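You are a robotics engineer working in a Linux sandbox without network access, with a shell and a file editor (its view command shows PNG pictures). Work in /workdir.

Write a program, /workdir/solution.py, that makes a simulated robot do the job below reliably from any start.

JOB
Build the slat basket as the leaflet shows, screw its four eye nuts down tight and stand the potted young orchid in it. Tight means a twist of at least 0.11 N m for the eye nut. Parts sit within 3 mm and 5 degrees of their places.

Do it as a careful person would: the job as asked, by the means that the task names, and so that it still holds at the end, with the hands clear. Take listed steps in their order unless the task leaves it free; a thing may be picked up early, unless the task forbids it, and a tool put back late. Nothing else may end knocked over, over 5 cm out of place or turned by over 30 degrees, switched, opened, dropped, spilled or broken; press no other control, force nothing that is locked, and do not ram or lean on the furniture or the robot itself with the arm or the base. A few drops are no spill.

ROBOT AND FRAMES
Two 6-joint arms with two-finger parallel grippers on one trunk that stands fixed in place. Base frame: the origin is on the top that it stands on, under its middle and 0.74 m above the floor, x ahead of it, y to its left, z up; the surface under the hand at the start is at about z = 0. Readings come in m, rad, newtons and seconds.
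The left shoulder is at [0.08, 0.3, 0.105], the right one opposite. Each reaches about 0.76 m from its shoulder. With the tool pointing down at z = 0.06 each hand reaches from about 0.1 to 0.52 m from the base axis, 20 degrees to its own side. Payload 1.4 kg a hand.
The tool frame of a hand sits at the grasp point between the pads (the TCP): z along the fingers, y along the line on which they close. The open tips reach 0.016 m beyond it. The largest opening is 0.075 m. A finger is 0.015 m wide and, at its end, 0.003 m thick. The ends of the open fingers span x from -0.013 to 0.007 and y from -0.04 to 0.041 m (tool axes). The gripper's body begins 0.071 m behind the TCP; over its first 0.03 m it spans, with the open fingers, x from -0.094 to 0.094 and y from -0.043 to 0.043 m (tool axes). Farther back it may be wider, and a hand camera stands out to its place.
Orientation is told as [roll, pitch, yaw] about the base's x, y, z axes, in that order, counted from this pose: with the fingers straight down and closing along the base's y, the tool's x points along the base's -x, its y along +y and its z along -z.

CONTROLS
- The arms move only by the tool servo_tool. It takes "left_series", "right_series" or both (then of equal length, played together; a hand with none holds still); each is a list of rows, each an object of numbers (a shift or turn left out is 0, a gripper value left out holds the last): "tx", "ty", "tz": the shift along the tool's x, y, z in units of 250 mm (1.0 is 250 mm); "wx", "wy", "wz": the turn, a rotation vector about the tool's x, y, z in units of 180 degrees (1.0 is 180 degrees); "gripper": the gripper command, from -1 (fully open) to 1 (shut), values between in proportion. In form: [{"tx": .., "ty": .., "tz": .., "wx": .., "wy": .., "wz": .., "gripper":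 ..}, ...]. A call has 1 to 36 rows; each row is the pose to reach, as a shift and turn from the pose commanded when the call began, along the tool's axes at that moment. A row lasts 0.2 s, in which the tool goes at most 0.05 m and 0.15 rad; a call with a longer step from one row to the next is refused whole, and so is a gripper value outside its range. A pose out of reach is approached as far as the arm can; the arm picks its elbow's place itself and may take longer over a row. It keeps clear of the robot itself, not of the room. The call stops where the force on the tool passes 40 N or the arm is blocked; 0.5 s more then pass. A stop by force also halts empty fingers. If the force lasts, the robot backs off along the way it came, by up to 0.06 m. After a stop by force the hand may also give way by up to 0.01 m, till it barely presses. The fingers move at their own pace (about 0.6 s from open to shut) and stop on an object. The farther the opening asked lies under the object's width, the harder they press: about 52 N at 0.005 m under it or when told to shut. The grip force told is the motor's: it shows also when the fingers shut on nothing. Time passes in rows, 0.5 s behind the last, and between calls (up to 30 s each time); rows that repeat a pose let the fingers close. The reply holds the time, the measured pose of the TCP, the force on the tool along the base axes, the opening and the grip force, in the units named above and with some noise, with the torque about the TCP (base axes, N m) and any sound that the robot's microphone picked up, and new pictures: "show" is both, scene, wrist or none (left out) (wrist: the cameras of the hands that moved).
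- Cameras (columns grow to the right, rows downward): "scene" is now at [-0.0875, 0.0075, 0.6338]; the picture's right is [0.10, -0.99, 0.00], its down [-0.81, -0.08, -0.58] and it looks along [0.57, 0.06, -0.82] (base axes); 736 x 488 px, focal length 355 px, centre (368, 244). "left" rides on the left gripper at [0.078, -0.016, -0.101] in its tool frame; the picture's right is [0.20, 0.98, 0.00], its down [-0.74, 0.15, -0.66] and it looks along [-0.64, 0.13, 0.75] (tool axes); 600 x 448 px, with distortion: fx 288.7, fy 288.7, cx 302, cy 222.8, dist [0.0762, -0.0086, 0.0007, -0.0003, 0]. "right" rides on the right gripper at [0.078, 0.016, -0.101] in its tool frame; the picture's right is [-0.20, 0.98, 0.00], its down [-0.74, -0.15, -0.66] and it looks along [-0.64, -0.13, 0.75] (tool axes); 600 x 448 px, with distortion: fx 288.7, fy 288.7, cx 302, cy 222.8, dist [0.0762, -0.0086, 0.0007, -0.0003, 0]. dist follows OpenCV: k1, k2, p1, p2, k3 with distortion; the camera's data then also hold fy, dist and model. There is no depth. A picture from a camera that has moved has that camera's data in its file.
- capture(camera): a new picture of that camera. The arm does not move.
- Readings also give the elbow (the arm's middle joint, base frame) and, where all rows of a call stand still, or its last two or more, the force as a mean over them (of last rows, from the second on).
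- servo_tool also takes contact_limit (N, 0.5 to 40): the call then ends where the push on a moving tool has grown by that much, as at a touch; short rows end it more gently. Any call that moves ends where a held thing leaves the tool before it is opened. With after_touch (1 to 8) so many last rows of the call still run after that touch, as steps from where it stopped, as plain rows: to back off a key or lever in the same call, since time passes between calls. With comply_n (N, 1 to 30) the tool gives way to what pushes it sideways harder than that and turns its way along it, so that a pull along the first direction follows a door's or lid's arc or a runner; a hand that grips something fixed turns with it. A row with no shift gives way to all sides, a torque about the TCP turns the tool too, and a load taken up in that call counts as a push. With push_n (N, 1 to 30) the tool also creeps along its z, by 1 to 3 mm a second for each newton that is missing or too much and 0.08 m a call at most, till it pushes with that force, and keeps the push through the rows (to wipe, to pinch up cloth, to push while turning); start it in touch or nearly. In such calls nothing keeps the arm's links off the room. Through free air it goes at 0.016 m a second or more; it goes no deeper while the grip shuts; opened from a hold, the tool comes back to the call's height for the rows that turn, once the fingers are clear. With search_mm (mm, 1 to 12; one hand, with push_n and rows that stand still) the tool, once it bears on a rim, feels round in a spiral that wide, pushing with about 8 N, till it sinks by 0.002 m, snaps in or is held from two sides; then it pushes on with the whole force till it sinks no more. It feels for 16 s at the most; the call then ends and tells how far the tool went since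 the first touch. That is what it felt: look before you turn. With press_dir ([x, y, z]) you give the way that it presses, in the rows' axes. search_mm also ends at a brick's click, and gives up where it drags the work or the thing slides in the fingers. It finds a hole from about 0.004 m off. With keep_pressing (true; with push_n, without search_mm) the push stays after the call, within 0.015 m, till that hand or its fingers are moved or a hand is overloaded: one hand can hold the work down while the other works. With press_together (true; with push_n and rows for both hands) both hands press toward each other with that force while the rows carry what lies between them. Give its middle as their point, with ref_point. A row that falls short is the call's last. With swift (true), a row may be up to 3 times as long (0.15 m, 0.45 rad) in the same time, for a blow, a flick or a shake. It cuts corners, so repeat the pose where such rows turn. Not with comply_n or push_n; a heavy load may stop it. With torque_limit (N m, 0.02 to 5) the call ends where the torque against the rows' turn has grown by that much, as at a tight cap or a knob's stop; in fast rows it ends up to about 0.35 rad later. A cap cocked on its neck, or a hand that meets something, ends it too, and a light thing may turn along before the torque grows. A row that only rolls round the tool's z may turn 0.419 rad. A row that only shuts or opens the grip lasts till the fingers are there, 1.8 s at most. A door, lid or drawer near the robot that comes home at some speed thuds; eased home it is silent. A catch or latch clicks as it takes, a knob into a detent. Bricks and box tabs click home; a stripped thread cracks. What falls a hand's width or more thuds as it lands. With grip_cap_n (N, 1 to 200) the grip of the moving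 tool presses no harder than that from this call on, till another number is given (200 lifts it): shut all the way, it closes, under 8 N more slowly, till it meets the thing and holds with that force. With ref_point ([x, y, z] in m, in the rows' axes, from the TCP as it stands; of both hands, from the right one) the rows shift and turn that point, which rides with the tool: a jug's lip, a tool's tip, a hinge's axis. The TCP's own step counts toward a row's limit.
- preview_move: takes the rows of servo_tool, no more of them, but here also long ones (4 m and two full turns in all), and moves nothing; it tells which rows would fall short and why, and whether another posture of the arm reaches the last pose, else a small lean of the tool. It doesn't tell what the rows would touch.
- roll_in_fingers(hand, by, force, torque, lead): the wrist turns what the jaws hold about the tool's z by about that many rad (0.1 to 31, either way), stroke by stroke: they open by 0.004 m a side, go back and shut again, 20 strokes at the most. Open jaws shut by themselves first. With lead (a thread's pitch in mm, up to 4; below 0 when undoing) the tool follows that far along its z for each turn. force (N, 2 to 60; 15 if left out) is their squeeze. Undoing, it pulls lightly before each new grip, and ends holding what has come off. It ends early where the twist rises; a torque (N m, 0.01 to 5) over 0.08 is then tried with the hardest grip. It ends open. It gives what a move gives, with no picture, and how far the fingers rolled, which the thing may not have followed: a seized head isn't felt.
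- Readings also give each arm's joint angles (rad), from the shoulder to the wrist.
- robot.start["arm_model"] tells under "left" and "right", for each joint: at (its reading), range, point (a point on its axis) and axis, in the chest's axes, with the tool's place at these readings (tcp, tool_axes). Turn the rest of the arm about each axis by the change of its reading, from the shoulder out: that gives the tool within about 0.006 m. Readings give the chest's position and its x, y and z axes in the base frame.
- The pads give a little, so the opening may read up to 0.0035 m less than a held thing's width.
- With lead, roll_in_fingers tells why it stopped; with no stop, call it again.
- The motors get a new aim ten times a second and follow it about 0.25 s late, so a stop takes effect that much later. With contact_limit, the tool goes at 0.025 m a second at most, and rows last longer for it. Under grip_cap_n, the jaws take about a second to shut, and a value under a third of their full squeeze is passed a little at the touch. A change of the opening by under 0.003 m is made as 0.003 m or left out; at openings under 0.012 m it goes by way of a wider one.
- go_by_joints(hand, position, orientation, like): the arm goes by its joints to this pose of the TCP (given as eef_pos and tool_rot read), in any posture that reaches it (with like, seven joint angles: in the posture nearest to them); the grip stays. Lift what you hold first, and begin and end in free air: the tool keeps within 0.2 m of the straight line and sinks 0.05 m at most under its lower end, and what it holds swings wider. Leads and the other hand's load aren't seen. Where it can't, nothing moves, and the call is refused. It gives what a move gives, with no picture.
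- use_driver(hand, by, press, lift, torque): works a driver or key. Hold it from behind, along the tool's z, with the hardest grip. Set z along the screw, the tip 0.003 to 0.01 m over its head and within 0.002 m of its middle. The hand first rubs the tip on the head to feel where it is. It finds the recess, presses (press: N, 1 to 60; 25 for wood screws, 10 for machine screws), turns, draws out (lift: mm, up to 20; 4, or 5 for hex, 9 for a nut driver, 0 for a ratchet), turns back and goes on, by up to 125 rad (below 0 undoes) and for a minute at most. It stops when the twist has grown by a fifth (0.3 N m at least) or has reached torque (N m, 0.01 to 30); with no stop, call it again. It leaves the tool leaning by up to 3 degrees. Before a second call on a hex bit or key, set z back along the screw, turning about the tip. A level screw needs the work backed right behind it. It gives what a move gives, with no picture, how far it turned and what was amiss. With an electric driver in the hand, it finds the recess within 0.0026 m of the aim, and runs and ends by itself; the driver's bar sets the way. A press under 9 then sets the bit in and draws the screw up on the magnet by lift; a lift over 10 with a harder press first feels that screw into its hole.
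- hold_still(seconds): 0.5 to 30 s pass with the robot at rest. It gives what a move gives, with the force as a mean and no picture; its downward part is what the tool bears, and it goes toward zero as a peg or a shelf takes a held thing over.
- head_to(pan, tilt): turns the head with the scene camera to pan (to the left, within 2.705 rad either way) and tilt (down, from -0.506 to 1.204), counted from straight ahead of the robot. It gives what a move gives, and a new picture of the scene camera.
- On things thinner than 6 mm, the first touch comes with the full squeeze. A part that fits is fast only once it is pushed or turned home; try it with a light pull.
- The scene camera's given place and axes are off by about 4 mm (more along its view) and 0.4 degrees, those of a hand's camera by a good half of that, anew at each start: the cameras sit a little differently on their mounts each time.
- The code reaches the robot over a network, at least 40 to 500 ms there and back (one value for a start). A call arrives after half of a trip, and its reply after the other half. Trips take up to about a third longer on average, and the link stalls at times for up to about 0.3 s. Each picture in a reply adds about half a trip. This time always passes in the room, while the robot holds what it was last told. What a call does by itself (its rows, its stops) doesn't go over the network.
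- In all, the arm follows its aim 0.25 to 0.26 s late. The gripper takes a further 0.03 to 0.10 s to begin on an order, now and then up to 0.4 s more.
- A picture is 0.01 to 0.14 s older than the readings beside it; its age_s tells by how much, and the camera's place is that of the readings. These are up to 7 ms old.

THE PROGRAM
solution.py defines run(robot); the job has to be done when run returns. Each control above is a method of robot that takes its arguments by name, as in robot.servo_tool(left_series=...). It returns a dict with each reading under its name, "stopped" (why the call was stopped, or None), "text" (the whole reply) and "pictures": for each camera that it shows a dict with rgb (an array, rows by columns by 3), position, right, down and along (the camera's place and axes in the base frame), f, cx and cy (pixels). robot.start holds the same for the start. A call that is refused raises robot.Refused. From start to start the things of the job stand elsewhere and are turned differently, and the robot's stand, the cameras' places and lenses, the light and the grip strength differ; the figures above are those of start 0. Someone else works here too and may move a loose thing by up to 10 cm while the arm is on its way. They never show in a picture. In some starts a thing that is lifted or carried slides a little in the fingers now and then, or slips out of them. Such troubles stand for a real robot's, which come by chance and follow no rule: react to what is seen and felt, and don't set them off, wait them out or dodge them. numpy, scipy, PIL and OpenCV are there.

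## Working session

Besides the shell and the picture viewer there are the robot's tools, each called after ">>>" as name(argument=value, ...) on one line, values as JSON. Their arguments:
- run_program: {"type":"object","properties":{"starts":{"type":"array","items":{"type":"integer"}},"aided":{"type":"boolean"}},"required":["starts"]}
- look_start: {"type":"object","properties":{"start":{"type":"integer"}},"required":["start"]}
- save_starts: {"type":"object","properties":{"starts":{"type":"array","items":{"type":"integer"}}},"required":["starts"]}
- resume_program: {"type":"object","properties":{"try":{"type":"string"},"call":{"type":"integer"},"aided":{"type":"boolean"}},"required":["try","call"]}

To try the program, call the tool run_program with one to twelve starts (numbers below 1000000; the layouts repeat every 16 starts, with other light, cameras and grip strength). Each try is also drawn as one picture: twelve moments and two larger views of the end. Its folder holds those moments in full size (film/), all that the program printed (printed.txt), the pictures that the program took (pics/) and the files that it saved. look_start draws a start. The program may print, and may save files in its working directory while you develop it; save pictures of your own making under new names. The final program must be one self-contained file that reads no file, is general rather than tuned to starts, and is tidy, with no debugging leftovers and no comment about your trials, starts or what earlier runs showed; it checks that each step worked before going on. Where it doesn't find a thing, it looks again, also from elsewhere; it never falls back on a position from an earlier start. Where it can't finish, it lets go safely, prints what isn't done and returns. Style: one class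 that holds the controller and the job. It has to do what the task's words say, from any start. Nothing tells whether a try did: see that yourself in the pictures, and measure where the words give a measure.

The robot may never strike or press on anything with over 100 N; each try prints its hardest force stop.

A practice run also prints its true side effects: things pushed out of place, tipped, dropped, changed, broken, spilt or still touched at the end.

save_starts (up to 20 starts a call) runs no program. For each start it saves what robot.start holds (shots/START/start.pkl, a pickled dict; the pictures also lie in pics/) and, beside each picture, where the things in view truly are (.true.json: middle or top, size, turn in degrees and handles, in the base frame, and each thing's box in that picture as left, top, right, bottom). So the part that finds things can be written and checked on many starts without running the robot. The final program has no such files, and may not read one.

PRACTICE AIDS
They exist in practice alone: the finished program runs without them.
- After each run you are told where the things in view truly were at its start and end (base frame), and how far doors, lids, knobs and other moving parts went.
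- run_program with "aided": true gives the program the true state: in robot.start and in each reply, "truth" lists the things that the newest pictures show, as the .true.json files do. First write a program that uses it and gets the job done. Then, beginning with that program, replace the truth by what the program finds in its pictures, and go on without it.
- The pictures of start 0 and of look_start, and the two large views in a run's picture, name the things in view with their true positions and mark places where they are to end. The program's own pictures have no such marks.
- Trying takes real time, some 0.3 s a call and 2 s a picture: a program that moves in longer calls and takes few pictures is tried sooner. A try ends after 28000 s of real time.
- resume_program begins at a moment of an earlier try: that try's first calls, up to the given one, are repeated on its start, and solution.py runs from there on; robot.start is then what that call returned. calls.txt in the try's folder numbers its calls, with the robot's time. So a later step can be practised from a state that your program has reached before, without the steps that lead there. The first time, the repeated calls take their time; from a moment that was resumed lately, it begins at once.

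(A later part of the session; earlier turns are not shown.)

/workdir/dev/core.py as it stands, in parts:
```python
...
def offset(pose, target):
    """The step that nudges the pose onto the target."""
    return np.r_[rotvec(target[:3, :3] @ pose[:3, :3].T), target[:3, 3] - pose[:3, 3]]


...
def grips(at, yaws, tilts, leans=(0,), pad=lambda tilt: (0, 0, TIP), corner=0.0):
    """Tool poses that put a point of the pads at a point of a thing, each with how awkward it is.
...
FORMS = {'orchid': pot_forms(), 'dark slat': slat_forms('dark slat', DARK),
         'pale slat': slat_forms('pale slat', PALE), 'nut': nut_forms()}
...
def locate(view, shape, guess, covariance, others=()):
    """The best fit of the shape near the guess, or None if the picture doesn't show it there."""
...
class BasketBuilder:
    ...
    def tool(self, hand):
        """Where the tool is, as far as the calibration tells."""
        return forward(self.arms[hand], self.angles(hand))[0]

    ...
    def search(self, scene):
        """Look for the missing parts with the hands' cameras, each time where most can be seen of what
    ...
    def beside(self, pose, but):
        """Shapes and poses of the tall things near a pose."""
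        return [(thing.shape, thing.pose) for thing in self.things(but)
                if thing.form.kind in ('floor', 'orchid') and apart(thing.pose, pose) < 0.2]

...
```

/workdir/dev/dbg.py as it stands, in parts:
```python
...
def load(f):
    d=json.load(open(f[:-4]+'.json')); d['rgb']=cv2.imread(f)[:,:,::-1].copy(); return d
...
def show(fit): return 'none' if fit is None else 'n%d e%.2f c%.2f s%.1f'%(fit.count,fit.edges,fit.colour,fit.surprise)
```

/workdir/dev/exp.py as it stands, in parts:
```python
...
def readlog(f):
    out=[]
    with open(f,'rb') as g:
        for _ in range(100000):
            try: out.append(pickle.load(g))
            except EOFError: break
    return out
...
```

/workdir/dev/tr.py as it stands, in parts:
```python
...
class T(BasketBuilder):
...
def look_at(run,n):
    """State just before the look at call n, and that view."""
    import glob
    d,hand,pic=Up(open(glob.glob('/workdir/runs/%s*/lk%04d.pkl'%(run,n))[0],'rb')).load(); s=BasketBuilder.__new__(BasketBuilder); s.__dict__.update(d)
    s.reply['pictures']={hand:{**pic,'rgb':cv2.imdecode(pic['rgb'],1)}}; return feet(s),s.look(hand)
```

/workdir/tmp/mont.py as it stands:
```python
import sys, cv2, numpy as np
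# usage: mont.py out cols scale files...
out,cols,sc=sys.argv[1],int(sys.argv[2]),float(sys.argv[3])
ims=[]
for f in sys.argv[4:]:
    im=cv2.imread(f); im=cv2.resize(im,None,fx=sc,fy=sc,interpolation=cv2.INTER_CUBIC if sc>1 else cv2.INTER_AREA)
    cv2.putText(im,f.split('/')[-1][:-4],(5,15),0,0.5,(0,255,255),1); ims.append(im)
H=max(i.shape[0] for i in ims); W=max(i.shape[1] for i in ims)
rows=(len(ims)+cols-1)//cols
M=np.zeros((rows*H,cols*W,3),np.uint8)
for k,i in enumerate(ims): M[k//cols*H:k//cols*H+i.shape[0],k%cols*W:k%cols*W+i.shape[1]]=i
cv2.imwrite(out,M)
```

```bash
cd /workdir; W=250 tmp/lg 041_start59 319 325 all | grep -v find_basket | tail -14; echo; W=250 tmp/lg 041_start58 324 328 all| tail -12; echo;  W=250 tmp/lg 041_start54 270 275 all;  W=190 tmp/lg 041_start50 8 12 | cut -c1-200
```

```text
 320  776.2    . L 1  (162.8,114.6,30.6 y55 t1) F [-1.7, 2.7, 0.0] Tz -0.13 w 0.0444 
 320  776.2    > lower left (163.6,113.9,18.7 y55 t1) 0.0030 0.0500 3
 321  777.6     . L 7 {'contact_limit': 3} (161.7,115.0,27.9 y55 t1) F [-0.3, 0.3, -0.2] Tz 0.03 w 0.0448 ["stopped in row 4 (left hand): the force on the tool changed by as much as was asked; the commanded pose now lies on the row's line, as far alo
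 322  778.8     . L 6 {'contact_limit': 3} (162.3,114.5,25.9 y55 t1) F [0.3, -0.7, 0.8] Tz -0.04 w 0.0448 ["stopped in row 3 (left hand): the force on the tool changed by as much as was asked; the commanded pose now lies on the row's line, as far alo
 323  779.9     . L 5 {'contact_limit': 3} (162.0,114.9,26.0 y55 t1) F [0.3, -0.6, -0.6] Tz -0.02 w 0.0448 ["stopped in row 2 (left hand): the force on the tool changed by as much as was asked; the commanded pose now lies on the row's line, as far al
 323  779.9    < lower 0.0073 cpu 0.0
 323  779.9    !! Setback the fingers met something at the nut
 323  779.9 > survey
 324  785.2   . L 23  (321.7,299.6,494.0 y-175 t86) F [-0.3, 0.5, -1.2] Tz 0.01 w 0.0448 
 325  786.4  parts ['orchid(465.9,-110.1,0.0 y0 t0)1.90', 'nut~(176.0,132.0,10.0 y-35 t78)1.89', 'nut~(284.3,-148.1,10.1 y-100 t77)1.88'] missing [0, 0, 0, 0]
 325  786.4 > add nut
 325  786.4  > choose_grip [nut~(176.0,132.0,10.0 y-35 t78) nut~(284.3,-148.1,10.1 y-100 t77)]
 325  786.4  < choose_grip [right nut~(176.0,132.0,10.0 y-35 t78) 5] cpu 0.0
 325  786.4  > take right nut~(176.0,132.0,10.0 y-35 t78) 5

 324  836.1 > add nut
 324  836.1  > choose_grip [nut~(548.0,-306.9,10.1 y110 t77) nut~(151.9,178.9,10.1 y-70 t77)]
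 324  836.1  < choose_grip [left nut~(151.9,178.9,10.1 y-70 t77) 1] cpu 0.0
 324  836.1  > take left nut~(151.9,178.9,10.1 y-70 t77) 1
 325  840.5    . R 17  (325.0,-298.3,488.9 y-178 t85) F [-1.0, 0.7, 0.7] Tz -0.03 w 0.0377 
 326  846.9   . L 27  (127.4,168.7,47.9 y21 t32) F [-0.5, -1.3, 1.2] Tz 0.05 w 0.0449 
 326  846.9   sight nut n122 e0.89 c0.97 s3.2(147.7,179.5,12.1 y-75 t77) moved [-4.2  0.5  2. ] TRUE d(-1.5,-2.0) z6.0 yaw-75 tilt103
 326  846.9   > grasp left nut~(147.7,179.5,12.1 y-75 t77) 1
 327  849.4    . L 3  (127.0,168.1,46.8 y20 t33) F [0.5, -1.4, 0.0] Tz 0.02 w 0.0449 ["left hand out of reach, approached as far as the arm can: row 1 (row 1: the arm would meet the robot's body; short by 0.007 m and 0.035 rad)"]
 327  849.4    !! Setback the arm was stopped on its way
 327  849.4 > survey
 328  856.2   . L 28  (321.9,289.3,493.5 y169 t85) F [-0.1, -1.1, 1.0] Tz 0.0 w 0.0451 

 270  612.5   . R 15  (285.5,-40.1,44.8 y-129 t15) F [-0.6, -0.4, 0.3] Tz -0.01 w 0.0449 
 270  612.5   sight nut n125 e0.75 c0.99 s1.4(267.1,-55.7,10.1 y145 t77) moved [-6.2  3.3  0. ] TRUE d(-13.8,4.0) z6.0 yaw145 tilt103
 270  612.5   > grasp right nut~(267.1,-55.7,10.1 y145 t77) 10
 271  615.2    . R 3  (280.6,-38.3,31.9 y-125 t15) F [2.2, -1.3, 5.5] Tz -0.03 w 0.0446 
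 272  616.1    . R 1  (280.5,-38.3,31.8 y-125 t15) F [2.7, -0.1, 2.2] Tz -0.04 w 0.0446 
 273  617.0    . R 1  (280.4,-38.2,31.7 y-125 t16) F [2.4, -1.2, 3.1] Tz -0.08 w 0.0446 
 273  617.0    > lower right (278.8,-38.7,18.6 y-125 t15) 0.0030 0.0500 3
 274  618.1     . R 8 {'contact_limit': 3} (281.6,-38.9,31.6 y-125 t16) F [1.6, 0.3, 0.5] Tz 0.06 w 0.0449 ["stopped in row 2 (right hand): the force on the tool changed by as much as was asked; the commanded pose now lies on the row's line, as far a
 275  619.5     . R 8 {'contact_limit': 3} (281.5,-38.8,32.0 y-125 t16) F [-0.2, -1.0, -0.4] Tz 0.03 w 0.0449 ["stopped in row 2 (right hand): the force on the tool changed by as much as was asked; the commanded pose now lies on the row's line, as fa
 275  619.5    < lower 0.0134 cpu 0.0
 275  619.5    !! Setback the fingers met something at the nut
 275  619.5 > survey
   8   43.7   sight floor n416 e0.89 c0.91 s0.2(379.8,-169.4,0.1 y87 t0) moved [-0.7 -0.2  0.1] TRUE d(5.8,1.6) z49.0 yaw87 tilt0
   8   43.7  > choose_grip [dark slat(239.2,-27.0,7.5 y40 t0)]
   8   43.7  < choose_grip [right dark slat(239.2,-27.0,7.5 y40 t0) 10] cpu 0.0
   8   43.7  > take right dark slat(239.2,-27.0,7.5 y40 t0) 10
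   9   47.4   sight dark slat None moved [0. 0. 0.] TRUE d(24.2,56.0) z8.0 yaw-140 tilt0
   9   47.4   parts ['orchid(326.8,-562.9,0.0 y0 t0)1.91', 'dark slat(503.1,38.0,7.5 y81 t0)1.88', 'dark slat(171.2,82.3,7.5 y175 t0)1.87', 'dark slat(364.8,128.7,7.5 y148 t0)1.81', 'pale sl
   9   47.4   !! Setback the dark slat is not where it was seen
   9   47.4 > survey
  11   53.7  > find_basket view
  11   53.7  < find_basket True cpu 0.1
  11   53.7  parts ['orchid(326.8,-562.9,0.0 y0 t0)1.91', 'dark slat(503.1,38.0,7.5 y81 t0)1.88', 'dark slat(171.2,82.3,7.5 y175 t0)1.87', 'dark slat(364.8,128.7,7.5 y148 t0)1.81', 'pale sla
  11   53.7 > set_up_floor
  11   53.7  > choose_grip [dark slat(214.8,-87.4,7.5 y39 t0)]
  11   53.7  < choose_grip [right dark slat(214.8,-87.4,7.5 y39 t0) 5] cpu 0.0
  11   53.7  > take right dark slat(214.8,-87.4,7.5 y39 t0) 5
  12   60.1   sight dark slat n61 e0.89 c1.00 s0.1(214.4,-87.1,7.9 y40 t0) moved [-0.4  0.3  0.4] TRUE d(-0.6,-4.1) z8.0 yaw-140 tilt0
  12   60.1   holes 0.82976556
  12   60.1   > grasp right dark slat(214.4,-87.1,7.9 y40 t0) 5
```

```bash
cd /workdir; W=170 tmp/lg 041_start49 158 212 | grep -e sight_load -e '< compare' -e take -e 'sight pale' -e choose_way; cd runs/041_start49; ls v01[6-9]*load* v02[01]*load* | tr '\n' ' '
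```

```text
 158  339.7     sight_load True [-0.  -1.  -0.2] [ 2.8  0.1 -1.8]
 158  339.7    < compare [(216.0,93.2,0.0 y105 t0) (-1.4,-53.1,112.7 y0 t1)] cpu 1.8
 164  347.2     sight_load True [0.  0.7 0.2] [-0.6 -0.   0.4]
 164  347.2    < compare [(214.2,93.6,-0.5 y105 t0) (0.9,-55.7,108.8 y-0 t1)] cpu 1.2
 171  354.8     sight_load True [0.  0.5 0. ] [-0.1 -0.1  0.4]
 171  354.8    < compare [(213.9,93.8,-0.3 y105 t0) (2.0,-55.5,109.2 y-0 t1)] cpu 1.0
 178  362.1     sight_load True [0.  0.7 0.1] [-0.  -0.1  0.4]
 178  362.1    < compare [(214.2,93.5,-0.3 y105 t0) (2.6,-56.0,108.7 y0 t1)] cpu 1.0
 185  369.4     sight_load True [-0.   0.2  0. ] [ 7.7 -0.2 -3. ]
 185  369.4    < compare [(214.8,93.4,-0.2 y105 t0) (-7.3,-52.6,108.5 y0 t0)] cpu 1.0
 190  375.1     sight_load True [0.  1.5 0.5] [-6.1 -0.3  3.8]
 190  375.1    < compare [(213.3,93.6,0.2 y105 t0) (8.7,-52.6,107.3 y-1 t1)] cpu 1.1
 198  383.8     sight_load True [ 0.  -0.  -0.1] [-2.2 -1.2  4.6]
 198  383.8    < compare [(214.4,93.5,0.1 y105 t0) (5.9,-51.3,104.7 y0 t0)] cpu 1.1
 204  390.7     sight_load True [0.  1.2 0.5] [ 1.1  0.9 -3.2]
 204  390.7    < compare [(215.8,93.2,-0.0 y105 t0) (-3.2,-49.4,106.8 y-0 t1)] cpu 1.0
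 211  398.5     sight_load True [-0.   0.7  0.1] [ 0.7 -0.1  0. ]
 211  398.5    < compare [(215.0,93.4,-0.3 y105 t0) (-1.8,-53.4,104.5 y-0 t1)] cpu 1.2
v0164_load.jpg v0171_load.jpg v0178_load.jpg v0185_load.jpg v0190_load.jpg v0198_load.jpg v0204_load.jpg v0211_load.jpg v0213_load.jpg 
```

```bash
cd /workdir; W=170 tmp/lg 041_start49 150 158 | grep -e sight -e take -e choose_way -e holes; cd runs/041_start49; python3 ../../tmp/mont.py ../../tmp/m.jpg 2 0.9 v0164_load.jpg v0185_load.jpg v0190_load.jpg v0198_load.jpg
```

```text
 151  322.1  > take right pale slat(468.9,-87.6,7.5 y141 t0) 13
 152  326.2   sight pale slat n62 e1.00 c0.93 s5.4(467.5,-88.9,4.6 y141 t0) moved [-1.3 -1.2 -2.9] TRUE d(3.5,-0.9) z8.0 yaw-39 tilt0
 152  326.2   holes 0.8686301
 156  331.9   sight_load True [-0.1 -0.4 -1.9] [-0.   4.2 -7. ]
 156  331.9  < take True cpu 2.5
 156  331.9  > choose_way right pale slat
 156  331.9  < choose_way [[3 -1] (0.0,-52.0,82.5 y-0 t0)] cpu 0.0
 157  337.0     sight_load True [0.1 3.3 1.3] [-1.8 -1.   4.6]
 157  337.0     sight floor n302 e0.80 c0.86 s1.6(215.2,93.7,0.8 y105 t0) moved [0.2 0.5 0.8] TRUE d(6.2,2.7) z49.0 yaw105 tilt0
 158  339.7     sight_load True [-0.  -1.  -0.2] [ 2.8  0.1 -1.8]
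 158  339.7     sight floor n301 e0.86 c0.87 s0.8(216.0,93.2,0.0 y105 t0) moved [ 0.8 -0.5  0. ] TRUE d(7.0,2.2) z49.0 yaw105 tilt0
```

View /workdir/tmp/m.jpg

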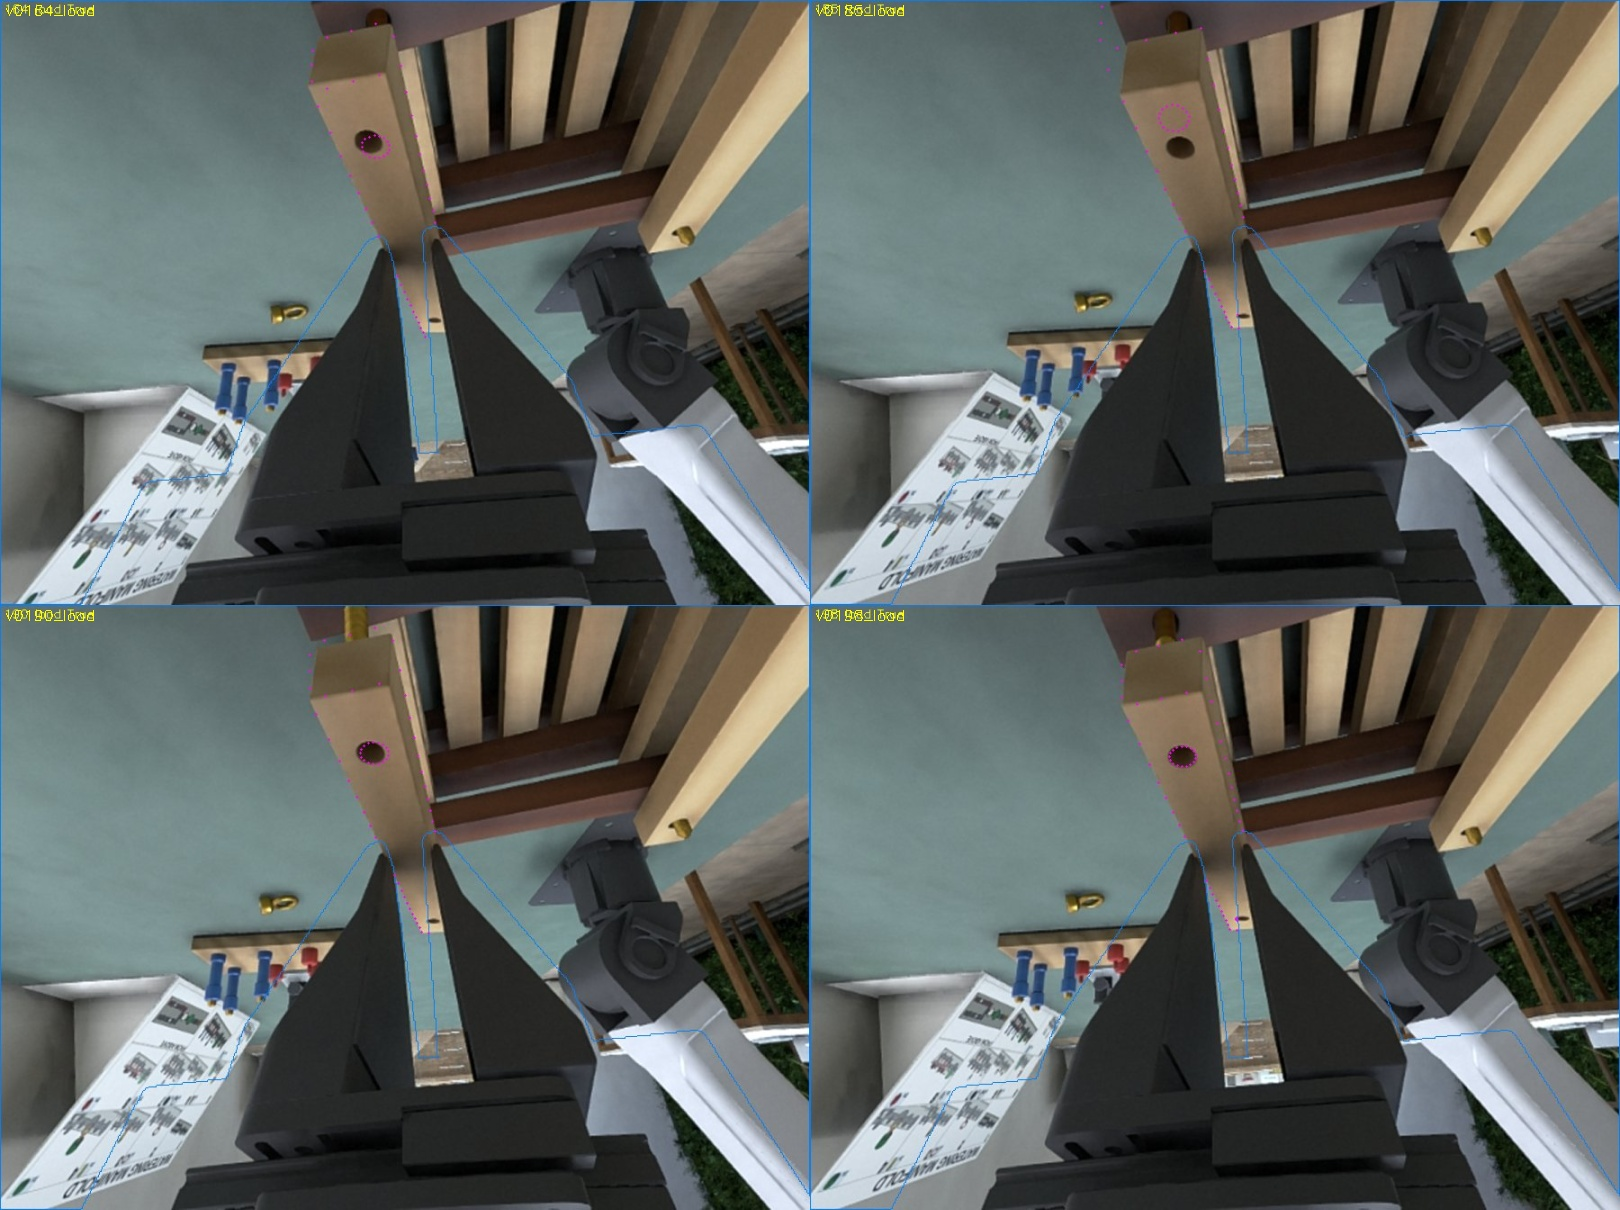

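```bash
cd /workdir; cat > tmp/t2.py <<'E'
import sys; sys.path.insert(0,'/workdir/dev')
from tr import *
for n in (156,157,158,164,185,190,198):
    s,v=look_at('041_start49',n); load=s.arms[v.hand].load
    axes = np.kron(np.eye(2), v.tool[:3, :3]); doubt = axes @ np.diag(np.square(load.form.play)) @ axes.T
    out=[]
    for start,w in ((load.taken,1),(load.taken,4),(load.taken,16),(load.held,16)):
        fit=locate(v,load.shape,v.tool@start,w*doubt,s.beside(v.tool,load))
        if fit: e=offset(load.taken,inv(v.tool)@fit.pose); out.append('%s %s %s'%(show(fit),np.degrees(e[:3]).round(0),(e[3:]*1000).round(0)))
        else: out.append('-')
    print(n,' | '.join(out))
E
python3 tmp/t2.py;  W=200 tmp/lg 041_start49 151 156 all | cut -c1-150; python3 - <<'E'
import sys; sys.path.insert(0,'/workdir/dev')
from exp import readlog
for e in readlog('/workdir/runs/041_start49/log.pkl'):
    if e[0] in(151,152,153,154,155,156,157,164): print(e[0],[(t['centre'],t['yaw'],t['tilt']) for t in e[3]['truth'] if 'pale' in t['name'] and (t['centre'][0]>0.4 or t['centre'][2]>0.095)], e[3]['right_eef_pos'])
E
```

```text
156 - | n53 e0.62 c0.88 s11.0 [-0.  1. -1.] [ 7.  4. -8.] | n55 e0.55 c0.94 s2.5 [-0. -0. -2.] [-0.  4. -7.] | n55 e0.55 c0.94 s2.5 [-0. -0. -2.] [-0.  4. -7.]
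157 n55 e0.51 c0.87 s15.3 [-0.  3. -1.] [-2.  3. -2.] | n52 e0.63 c0.93 s10.2 [-0.  1. -1.] [ 7.  4. -8.] | n56 e0.62 c0.94 s1.7 [-0.  1. -1.] [ 1.  4. -6.] | n52 e0.63 c0.92 s0.4 [-0.  0. -1.] [ 7.  4. -9.]
158 n56 e0.55 c0.97 s18.5 [-0.  2. -1.] [ 1.  3. -4.] | n56 e0.61 c0.96 s5.7 [-0.  2. -1.] [ 0.  4. -5.] | n56 e0.59 c0.96 s1.9 [-0.  0. -1.] [ 0.  4. -6.] | n56 e0.57 c0.97 s0.8 [-0. -0. -2.] [-0.  4. -7.]
164 n56 e0.57 c0.98 s17.6 [-0.  3. -1.] [ 0.  3. -4.] | n56 e0.59 c0.98 s5.4 [-0.  2. -1.] [ 1.  3. -5.] | n55 e0.64 c0.93 s4.3 [ 0. -2. -2.] [-6. -1. 12.] | n55 e0.60 c0.97 s0.2 [-0.  2. -1.] [ 0.  4. -5.]
185 n55 e0.58 c0.93 s30.5 [-0.  4. -0.] [ 8.  3. -6.] | n58 e0.64 c0.94 s5.1 [-0.  6.  0.] [ 2.  3. -2.] | n60 e0.63 c0.94 s1.4 [-0.  6.  0.] [ 2.  3. -2.] | n59 e0.64 c0.94 s0.3 [-0.  6.  0.] [ 2.  3. -2.]
190 n58 e0.64 c0.96 s18.8 [-0.  6.  0.] [ 2.  3. -2.] | n58 e0.66 c0.96 s5.0 [-0.  6.  0.] [ 2.  3. -3.] | n58 e0.64 c0.96 s1.4 [-0.  6.  0.] [ 2.  3. -2.] | n58 e0.66 c0.96 s0.8 [-0.  6.  0.] [ 2.  3. -2.]
198 n61 e0.64 c0.85 s13.6 [-0.  6. -0.] [-0.  1.  2.] | n61 e0.72 c0.83 s4.4 [ 0.  4. -1.] [-3.  1.  6.] | n67 e0.60 c0.93 s7.6 [0. 9. 1.] [-7. -2. 18.] | n59 e0.64 c0.91 s0.4 [0. 7. 0.] [ 6.  3. -6.]
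 151  322.1   . R 3  (167.3,74.8,101.4 y-74 t19) F [0.1, -0.1, -0.9] Tz 0.03 w 0.0298 
 151  322.1 > add pale slat
 151  322.1  > choose_grip [pale slat(468.9,-87.6,7.5 y141 t0)]
 151  322.1  < choose_grip [right pale slat(468.9,-87.6,7.5 y141 t0) 13] cpu 0.1
 151  322.1  > take right pale slat(468.9,-87.6,7.5 y141 t0) 13
 152  326.2   . R 16  (470.9,-95.2,61.5 y-39 t25) F [0.2, -0.5, 0.2] Tz 0.01 w 0.0358 
 152  326.2   sight pale slat n62 e1.00 c0.93 s5.4(467.5,-88.9,4.6 y141 t0) moved [-1.3 -1.2 -2.9] TRUE d(3.5,-0.9) z8.0 yaw-39 tilt0
 152  326.2   holes 0.8686301
 152  326.2   > grasp right pale slat(467.5,-88.9,4.6 y141 t0) 13
 153  328.1    . R 3  (468.6,-95.1,36.0 y-39 t25) F [0.0, 0.9, -0.3] Tz 0.01 w 0.0358 
 153  328.1    > lower right (469.1,-95.6,22.5 y-39 t25) 0 0.1200 8
 154  329.3     . R 3 {'contact_limit': 8} (469.9,-94.6,23.0 y-39 t25) F [0.0, -0.5, 0.1] Tz -0.01 w 0.0358 
 154  329.3    < lower 0.0006 cpu 0.0
 155  330.7    . R 3 {'grip_cap_n': 200} (470.4,-94.3,23.3 y-39 t25) F [-0.1, 0.6, 2.5] Tz 0.03 w 0.015 
 156  331.9   . R 3  (470.0,-95.2,56.2 y-39 t25) F [0.2, -0.2, -0.9] Tz 0.03 w 0.015 
 156  331.9   sight_load True [-0.1 -0.4 -1.9] [-0.   4.2 -7. ]
 156  331.9  < take True cpu 2.5
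 156  331.9  > choose_way right pale slat
 156  331.9  < choose_way [[3 -1] (0.0,-52.0,82.5 y-0 t0)] cpu 0.0
 156  331.9  > thread_slat right [3 -1] (0.0,-52.0,82.5 y-0 t0)
 156  331.9   > onto_rods right (0.0,-52.0,7.5 y-0 t0) [-0.052   0.     -0.0075  0.052   0.     -0.0075] 0.0930 8
151 [([0.464, -0.088, 0.008], -39.0, 0)] [0.1591, 0.0819, 0.1071]
152 [([0.464, -0.088, 0.008], -39.0, 0)] [0.4676, -0.0911, 0.068]
153 [([0.464, -0.088, 0.008], -39.0, 0)] [0.4657, -0.0909, 0.0424]
154 [([0.464, -0.088, 0.008], -39.0, 0)] [0.4672, -0.0903, 0.0293]
155 [([0.465, -0.087, 0.008], -41.0, 2)] [0.4677, -0.09, 0.0296]
156 [([0.464, -0.087, 0.04], -42.0, 4)] [0.4668, -0.0911, 0.0626]
157 [([0.26, 0.112, 0.108], -75.0, 10)] [0.2619, 0.1124, 0.1341]
164 [([0.263, 0.11, 0.104], -75.0, 8)] [0.264, 0.11, 0.1293]
```

```bash
cd /workdir; cat > tmp/sl.py <<'E'
import sys,glob,re; sys.path.insert(0,'/workdir/dev')
from tr import *
import collections
R=collections.defaultdict(list)
for d in sorted(sum((glob.glob('/workdir/runs/%s*'%a) for a in sys.argv[1:]),[])):
    L={e[0]:e for e in readlog(d+'/log.pkl')}; lines=open(d+'/out.txt').read().split('\n'); grip=None
    for i,l in enumerate(lines):
        m=re.search(r'> grasp (\w+) (\w+ slat)\(.*\) (\d+)',l)
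        if m: grip=int(m.group(3))
        m=re.search(r'> thread_slat (\w+)',l)
        if m:
            n=int(l.split()[0]); h=m.group(1); j=next(k for k in range(i,len(lines)) if '< onto_rods' in lines[k] or '!!' in lines[k])
            first=int(next(x for x in lines[i:] if '> compare' in x or '!!' in x).split()[0]); last=int(lines[j].split()[0])
            tries=sum('> lower' in x for x in lines[i:j])
            p=np.array(L[first][3][h+'_eef_pos']); T=[t for t in L[first][3].get('truth') or [] if 'slat' in t['name'] and 'floor' not in t['name'] and t['centre'][2]>0.1]
            G=FORMS['dark slat'][0].grips[grip]; lean=round(abs(np.degrees(np.arcsin(G[2,1])))); tilt=round(np.degrees(np.arccos(abs(G[2,2]))))
            if T: R[lean].append((T[0]['tilt'],tries,d[-2:]+':%d'%n))
for k in sorted(R):
    v=R[k]; print('lean',k,len(v),'tilts',np.percentile([x[0] for x in v],[50,90,100]),'tries',np.bincount([x[1] for x in v]),[x for x in v if x[0]>4 or x[1]>3])
E
python3 tmp/sl.py 037 038 041
```

```text
lean 0 160 tilts [1. 1. 2.] tries [  1 132  21   5   1] [(1, 4, '45:121')]
lean 8 42 tilts [2. 4. 7.] tries [ 0 34  4  4] [(5, 3, '34:131'), (7, 1, '42:109')]
lean 14 7 tilts [ 3.   7.6 10. ] tries [0 4 1 1 0 0 0 0 1] [(6, 3, '33:170'), (10, 8, '49:156')]
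lean 15 13 tilts [2.  4.8 7. ] tries [ 0 10  3] [(7, 1, '42:148'), (5, 1, '54:147')]
```

```bash
cd /workdir; cat > tmp/t2.py <<'E'
import sys; sys.path.insert(0,'/workdir/dev')
from tr import *
for run,ns in (('041_start49',(156,157,158,164,185,190,198)),('038_start42',(109,110,148,149)),('041_start54',(147,148)),('037_start33',(170,171,172)),('037_start34',(131,132))):
  for n in ns:
    try: s,v=look_at(run,n)
    except Exception: continue
    load=s.arms[v.hand].load
    axes = np.kron(np.eye(2), v.tool[:3, :3]); out=[]
    for ex in (0,0.06,0.12):
        doubt = axes @ np.diag(np.square(load.form.play)+np.square([ex,0,0,0,0,0])) @ axes.T
        fit=locate(v,load.shape,v.tool@load.taken,doubt,s.beside(v.tool,load))
        if fit: e=offset(load.taken,inv(v.tool)@fit.pose); out.append('%s %s %s'%(show(fit),np.degrees(e[:3]).round(0),(e[3:]*1000).round(0)))
        else: out.append('-')
    print(run[-2:],n,' | '.join(out))
E
python3 tmp/t2.py
```

```text
49 156 - | n67 e0.94 c0.90 s22.3 [-10.  -1.   2.] [-1.  3.  1.] | n67 e0.94 c0.90 s16.8 [-10.  -1.   2.] [-1.  3.  1.]
49 157 n55 e0.51 c0.87 s15.3 [-0.  3. -1.] [-2.  3. -2.] | n66 e0.95 c0.95 s21.5 [-9. -0.  2.] [-1.  3.  1.] | n66 e0.97 c0.95 s16.9 [-9. -0.  2.] [-1.  3.  1.]
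49 158 n56 e0.55 c0.97 s18.5 [-0.  2. -1.] [ 1.  3. -4.] | n66 e0.94 c0.90 s21.3 [-9. -0.  2.] [-1.  3.  1.] | n66 e0.92 c0.90 s16.9 [-9. -0.  2.] [-1.  3.  1.]
49 164 n56 e0.57 c0.98 s17.6 [-0.  3. -1.] [ 0.  3. -4.] | n69 e0.96 c0.93 s22.1 [-7.  2.  2.] [-1.  2.  1.] | n69 e0.96 c0.93 s19.1 [-7.  2.  2.] [-1.  2.  1.]
49 185 n55 e0.58 c0.93 s30.5 [-0.  4. -0.] [ 8.  3. -6.] | n63 e0.92 c0.91 s20.2 [-5.  4.  2.] [-0.  2.  1.] | n64 e0.92 c0.91 s19.1 [-5.  4.  2.] [-0.  2.  1.]
49 190 n58 e0.64 c0.96 s18.8 [-0.  6.  0.] [ 2.  3. -2.] | n62 e0.92 c0.92 s18.8 [-5.  4.  1.] [-0.  2.  1.] | n62 e0.92 c0.92 s17.6 [-5.  4.  1.] [-0.  2.  1.]
49 198 n61 e0.64 c0.85 s13.6 [-0.  6. -0.] [-0.  1.  2.] | n61 e0.69 c0.84 s27.8 [ 3.  4. -2.] [-3.  0.  7.] | n61 e0.69 c0.85 s27.7 [ 3.  4. -2.] [-3.  0.  6.]
42 109 n61 e0.72 c0.98 s4.6 [ 0. -2.  0.] [ 0. -0.  3.] | n58 e0.93 c0.98 s2.8 [ 5. -0. -0.] [2. 0. 0.] | n59 e0.92 c0.98 s1.3 [ 6. -0. -0.] [ 2. -0.  0.]
42 110 n59 e0.69 c0.99 s1.4 [ 0. -0.  0.] [ 2.  1. -0.] | n58 e0.91 c1.00 s2.7 [ 5. -0. -0.] [ 2. -0.  0.] | n58 e0.90 c1.00 s1.4 [ 5. -0. -0.] [ 2. -0.  0.]
42 148 n57 e0.75 c0.91 s1.6 [-0. -1. -0.] [0. 0. 2.] | n65 e0.88 c0.94 s6.2 [-7. -1. -0.] [0. 1. 1.] | n65 e0.91 c0.94 s3.0 [-7. -1. -0.] [0. 1. 1.]
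42 149 n56 e0.70 c0.99 s1.6 [-0. -1. -0.] [0. 0. 2.] | n56 e0.79 c1.00 s1.9 [-1. -1. -0.] [0. 0. 2.] | n57 e0.88 c1.00 s3.8 [ 5. -2. -0.] [-0. -0.  3.]
54 147 n59 e0.71 c0.99 s1.1 [-0. -0. -0.] [-1.  0.  1.] | n69 e0.97 c0.99 s3.5 [-5. -0.  0.] [-1.  1.  1.] | n69 e0.97 c0.99 s2.1 [-5. -0.  0.] [-1.  1.  1.]
33 170 n56 e0.62 c0.90 s9.0 [-0.  2. -0.] [ 0.  3. -2.] | n65 e0.88 c0.90 s12.1 [-5. -0.  1.] [-2.  2.  2.] | n65 e0.89 c0.90 s10.5 [-5. -0.  1.] [-2.  2.  2.]
33 171 n57 e0.68 c0.88 s14.7 [-0.  1. -0.] [ 5.  3. -4.] | n63 e0.97 c0.90 s10.6 [-5. -0.  1.] [-2.  2.  1.] | n63 e0.97 c0.90 s9.3 [-5. -0.  1.] [-2.  2.  1.]
33 172 n56 e0.66 c0.92 s10.2 [-0.  0. -0.] [-1.  3. -2.] | n62 e0.97 c0.86 s10.0 [-4. -0.  1.] [-2.  2.  1.] | n62 e0.97 c0.86 s8.9 [-5. -0.  1.] [-2.  2.  1.]
34 131 n62 e0.73 c1.00 s7.4 [ 0. -0.  1.] [-0.  1.  1.] | n70 e0.90 c1.00 s1.8 [ 4. -0. -0.] [-0.  0.  1.] | n70 e0.90 c1.00 s0.8 [ 4. -0. -0.] [-0.  0.  1.]
34 132 n62 e0.85 c0.95 s5.8 [ 0. -0.  1.] [-0.  1.  1.] | n70 e0.96 c0.98 s1.8 [ 4. -0. -0.] [-0.  0.  1.] | n70 e0.97 c0.98 s0.8 [ 4. -0. -0.] [-0.  0.  1.]
```

```bash
cd /workdir; cd runs/041_start48; ls v050[13]* v05[12]*floor*; python3 ../../tmp/mont.py ../../tmp/m.jpg 2 0.9 v0501_floor.jpg v0503_floor.jpg $(ls v05[12]*floor* | tail -2); cd ../..; W=150 tmp/lg 041_start48 510 530 | grep -e 'sight floor' -e '< compare'
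```

```text
v0501_floor.jpg
v0501_load.jpg
v0503_floor.jpg
v0503_load.jpg
v0517_floor.jpg
v0518_floor.jpg
v0519_floor.jpg
v0521_floor.jpg
v0527_floor.jpg
 517 1241.9    sight floor n176 e0.81 c0.90 s1.0(215.4,119.8,0.4 y-178 t0) moved [-0.  -2.4  0.4] TRUE d(-1.6,-0.2) z49.0 yaw2 tilt0
 517 1241.9   < compare [(215.4,119.8,0.4 y-178 t0) (1.5,-6.2,132.7 y165 t1)] cpu 2.0
 518 1245.0    sight floor n178 e0.83 c0.91 s1.0(214.4,118.7,0.5 y-178 t0) moved [-1.  -1.1  0.5] TRUE d(-2.6,-1.3) z49.0 yaw2 tilt0
 518 1245.0   < compare [(214.4,118.7,0.5 y-178 t0) (1.5,-3.8,128.9 y165 t1)] cpu 0.7
 519 1246.9    sight floor n175 e0.87 c0.91 s1.5(214.6,119.0,0.6 y-178 t0) moved [0.2 0.3 0.6] TRUE d(-2.4,-1.0) z49.0 yaw2 tilt0
 519 1246.9   < compare [(214.6,119.0,0.6 y-178 t0) (2.5,-2.0,129.0 y165 t0)] cpu 1.1
 521 1251.0    sight floor n145 e0.61 c0.94 s0.7(215.0,118.9,0.5 y-178 t0) moved [ 0.5 -0.1  0.5] TRUE d(-2.0,-1.1) z49.0 yaw2 tilt0
 521 1251.0   < compare [(215.0,118.9,0.5 y-178 t0) (1.9,-0.7,43.3 y165 t1)] cpu 1.1
 527 1259.3   sight floor n154 e0.67 c0.90 s1.4(213.5,118.2,0.6 y-178 t0) moved [-1.5 -0.7  0.6] TRUE d(-3.5,-1.8) z49.0 yaw2 tilt0
```

View /workdir/tmp/m.jpg

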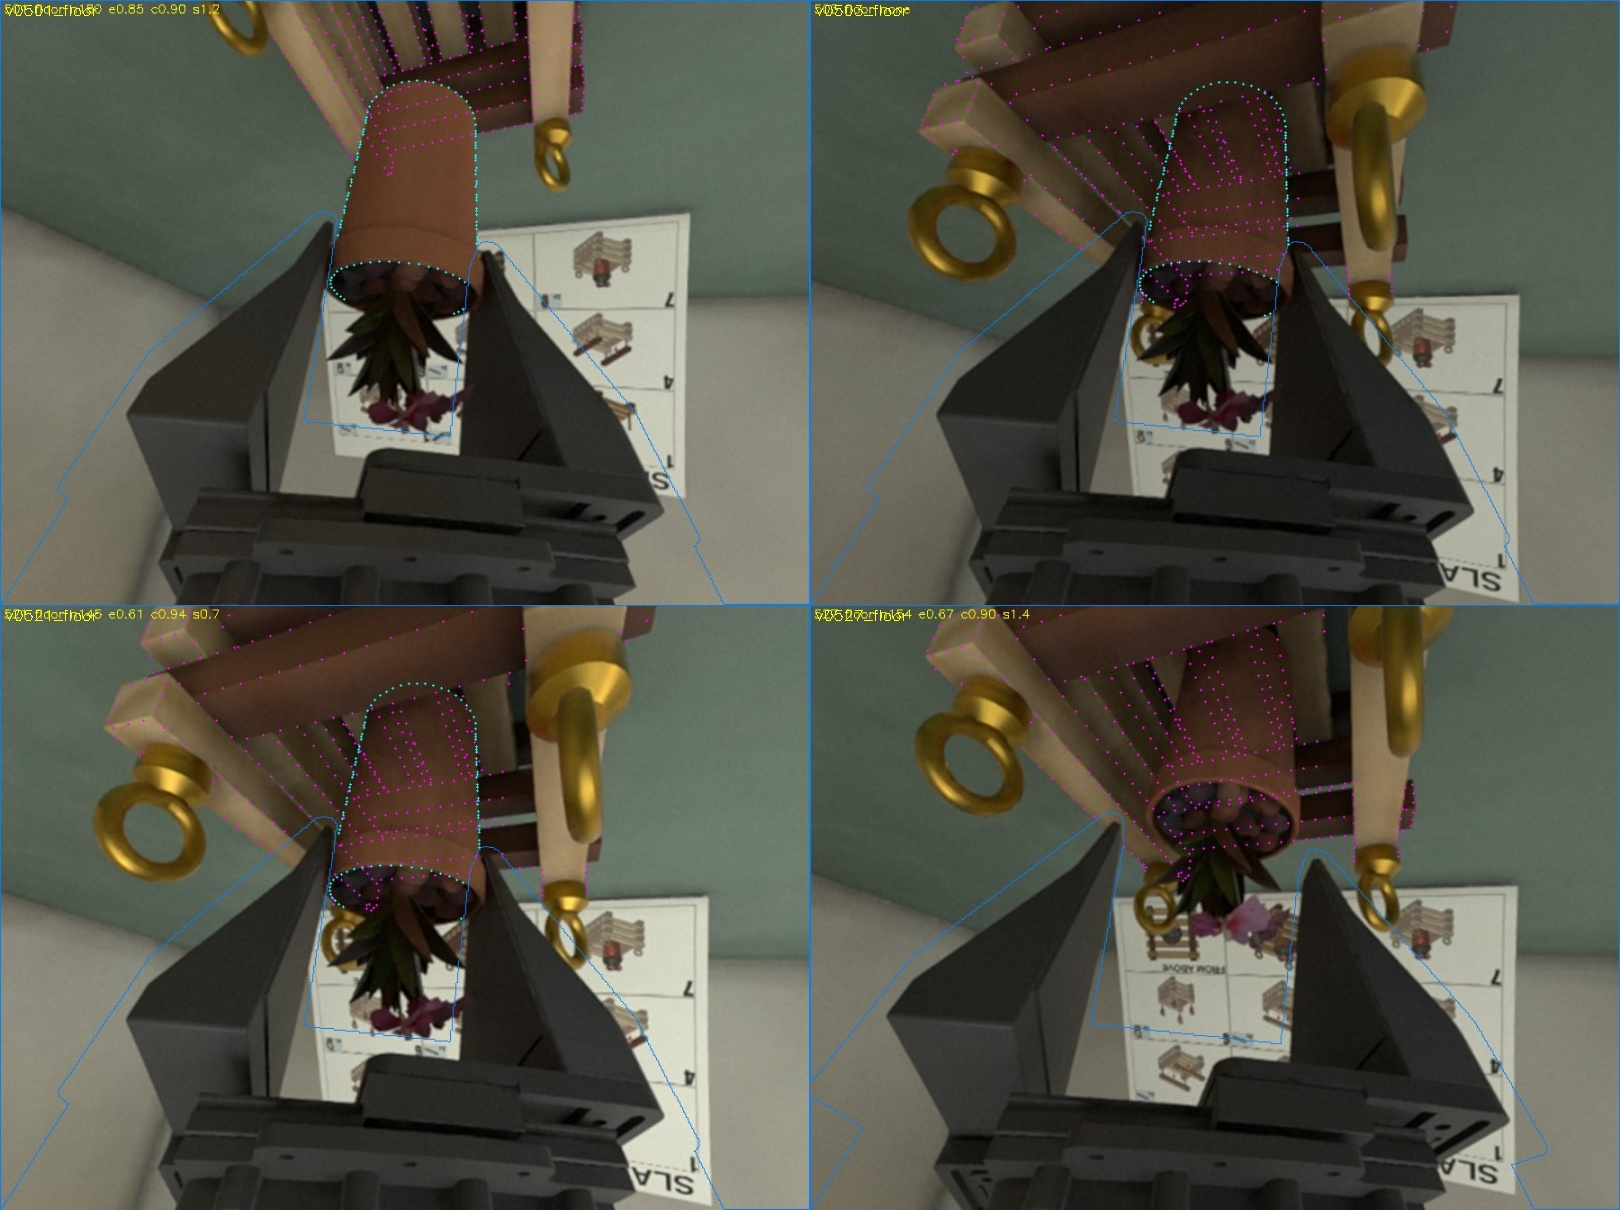

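```bash
cd /workdir; cat > tmp/slips.py <<'E'
import sys,glob,re; sys.path.insert(0,'/workdir/dev')
from exp import readlog
import numpy as np
for d in sorted(sum((glob.glob('/workdir/runs/%s*'%a) for a in sys.argv[1:]),[])):
    try: L={e[0]:e for e in readlog(d+'/log.pkl')}; lines=open(d+'/out.txt').read().split('\n')
    except Exception: continue
    for i,l in enumerate(lines):
        if 'is not in the fingers' in l and '!!' in l:
            n=int(l.split()[0]); g=[x for x in lines[:i] if '> grasp' in x]
            if not g: continue
            g=g[-1]; m=re.search(r'grasp (\w+) ([a-z ]+)~?\(([-\d.]+),([-\d.]+)',g); p=np.array([float(m.group(3)),float(m.group(4))]); k=m.group(2); h=m.group(1)
            a=int(g.split()[0]); key={'nut':'eye nut'}.get(k,k)
            before=[t for j in range(max(1,a-60),a+1) for t in L[j][3].get('truth') or [] if key in t['name']]
            after=[t for j in range(n,min(n+3,max(L))+1) for t in L[j][3].get('truth') or [] if key in t['name'] and t['centre'][2]<0.1]
            new=[t for t in after if all(np.linalg.norm(np.subtract(t['centre'],b['centre']))>0.002 for b in before)]
            fl=[t for j in range(1,n+1) for t in L[j][3].get('truth') or [] if 'floor' in t['name']][-1]
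            txt=[x for x in lines[max(0,i-3):i] if ' . ' in x and ('left the' in x or 'leaves' in x or 'stopped' in x or 'thud' in x)]
            t=new[-1] if new else None
            print(d[-11:],n,k,'calls after grasp',n-a,'from',p.round(),'tool',(np.array(L[n][3][h+'_eef_pos'])*1000).round(),'landed',t and ((np.array(t['centre'])*1000).round(),t['tilt'],'d %.0f'%np.hypot(*(np.array(t['centre'][:2])*1000-p)),'basket %.0f'%(1000*np.hypot(*np.subtract(t['centre'],fl['centre'])[:2]))))
E
python3 tmp/slips.py 03 04 | cut -c1-200
```

```text
030_start19 176 nut calls after grasp 6 from [ 290. -161.] tool [ 294. -114.  109.] landed (array([ 223., -106.,    6.]), 103, 'd 87', 'basket 111')
030_start19 226 nut calls after grasp 27 from [ 431. -320.] tool [141. -59. 126.] landed None
030_start20 320 nut calls after grasp 54 from [365. 425.] tool [252.  64. 119.] landed None
030_start21 371 nut calls after grasp 93 from [249. 170.] tool [186. -45. 123.] landed None
034_start30 140 pale slat calls after grasp 4 from [ 340. -259.] tool [ 348. -255.   56.] landed None
034_start31 70 pale slat calls after grasp 5 from [ 434. -309.] tool [ 425. -258.  156.] landed (array([ 437., -305.,    8.]), 0, 'd 5', 'basket 406')
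034_start31 176 nut calls after grasp 7 from [ 352. -174.] tool [ 429. -278.   33.] landed (array([ 425., -276.,   18.]), 0, 'd 125', 'basket 376')
034_start31 250 nut calls after grasp 4 from [127. -59.] tool [152. -72.  53.] landed (array([119., -41.,   6.]), 103, 'd 20', 'basket 119')
034_start31 260 nut calls after grasp 6 from [ 221. -149.] tool [372. -41.  52.] landed (array([404., -20.,   6.]), 103, 'd 224', 'basket 199')
037_start32 230 nut calls after grasp 5 from [312. 332.] tool [296. 242. 148.] landed (array([318., 311.,  18.]), 0, 'd 22', 'basket 209')
037_start32 384 nut calls after grasp 4 from [356.  52.] tool [357.  20.  46.] landed (array([356.,  26.,   6.]), 103, 'd 26', 'basket 155')
037_start32 402 nut calls after grasp 3 from [110. -75.] tool [121. -78.  32.] landed None
037_start32 550 orchid calls after grasp 4 from [ 379. -212.] tool [ 384. -216.  103.] landed (array([ 383., -216.,   61.]), 2, 'd 5', 'basket 365')
037_start33 384 nut calls after grasp 3 from [ 175. -133.] tool [ 171. -126.   34.] landed (array([ 178., -126.,   18.]), 0, 'd 8', 'basket 226')
037_start33 392 nut calls after grasp 4 from [ 175. -134.] tool [ 170. -127.   34.] landed None
037_start33 496 nut calls after grasp 3 from [ 135. -122.] tool [ 129. -114.   33.] landed None
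037_start36 204 nut calls after grasp 5 from [376. 468.] tool [397. 386. 145.] landed (array([424., 461.,  12.]), 77, 'd 49', 'basket 579')
037_start36 302 nut calls after grasp 8 from [201. 192.] tool [320. 236.  18.] landed (array([327., 236.,   6.]), 103, 'd 134', 'basket 332')
037_start36 408 nut calls after grasp 5 from [186. 143.] tool [255.   6. 189.] landed (array([354., 100.,   6.]), 103, 'd 174', 'basket 219')
037_start36 419 nut calls after grasp 7 from [370.  86.] tool [348. 102. 137.] landed (array([383., 103.,   6.]), 103, 'd 22', 'basket 239')
037_start37 424 nut calls after grasp 5 from [ 92. 100.] tool [ 85. 110. 171.] landed (array([106.,  75.,  12.]), 77, 'd 28', 'basket 184')
037_start39 435 nut calls after grasp 3 from [522. 350.] tool [522. 372.  18.] landed (array([528., 362.,  12.]), 77, 'd 13', 'basket 406')
038_start40 325 nut calls after grasp 4 from [380. -20.] tool [389. -11.  23.] landed (array([382., -15.,  12.]), 77, 'd 6', 'basket 181')
038_start41 260 nut calls after grasp 6 from [447. 119.] tool [455. 141.  18.] landed (array([457., 131.,  12.]), 77, 'd 16', 'basket 307')
038_start41 360 nut calls after grasp 9 from [448. 117.] tool [334. 167.  47.] landed (array([395., 153.,   6.]), 103, 'd 64', 'basket 284')
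038_start42 444 nut calls after grasp 4 from [ 539. -309.] tool [ 565. -300.   27.] landed None
038_start45 550 orchid calls after grasp 6 from [ 164. -210.] tool [ 156. -210.  114.] landed (array([ 154., -209.,   60.]), 0, 'd 10', 'basket 286')
041_start50 144 pale slat calls after grasp 6 from [ 519. -569.] tool [ 536. -459.  232.] landed (array([ 539., -552.,    8.]), 0, 'd 26', 'basket 618')
041_start50 359 nut calls after grasp 6 from [ 360. -312.] tool [ 297. -395.   47.] landed (array([ 324., -351.,   18.]), 0, 'd 53', 'basket 341')
041_start51 175 nut calls after grasp 6 from [ 435. -359.] tool [ 443. -344.  141.] landed (array([ 444., -346.,   18.]), 0, 'd 16', 'basket 361')
041_start52 402 nut calls after grasp 7 from [175. 140.] tool [329.  32.  38.] landed (array([323.,  35.,   6.]), 103, 'd 181', 'basket 168')
041_start52 492 orchid calls after grasp 5 from [ 338. -233.] tool [ 326. -231.  102.] landed (array([ 331., -232.,   60.]), 0, 'd 7', 'basket 179')
041_start57 28 pale slat calls after grasp 6 from [148. -31.] tool [247. -92.  73.] landed (array([215., -63.,   8.]), 0, 'd 74', 'basket 247')
041_start57 444 nut calls after grasp 5 from [328. 161.] tool [332. 187.  49.] landed (array([330., 170.,  18.]), 0, 'd 10', 'basket 292')
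```

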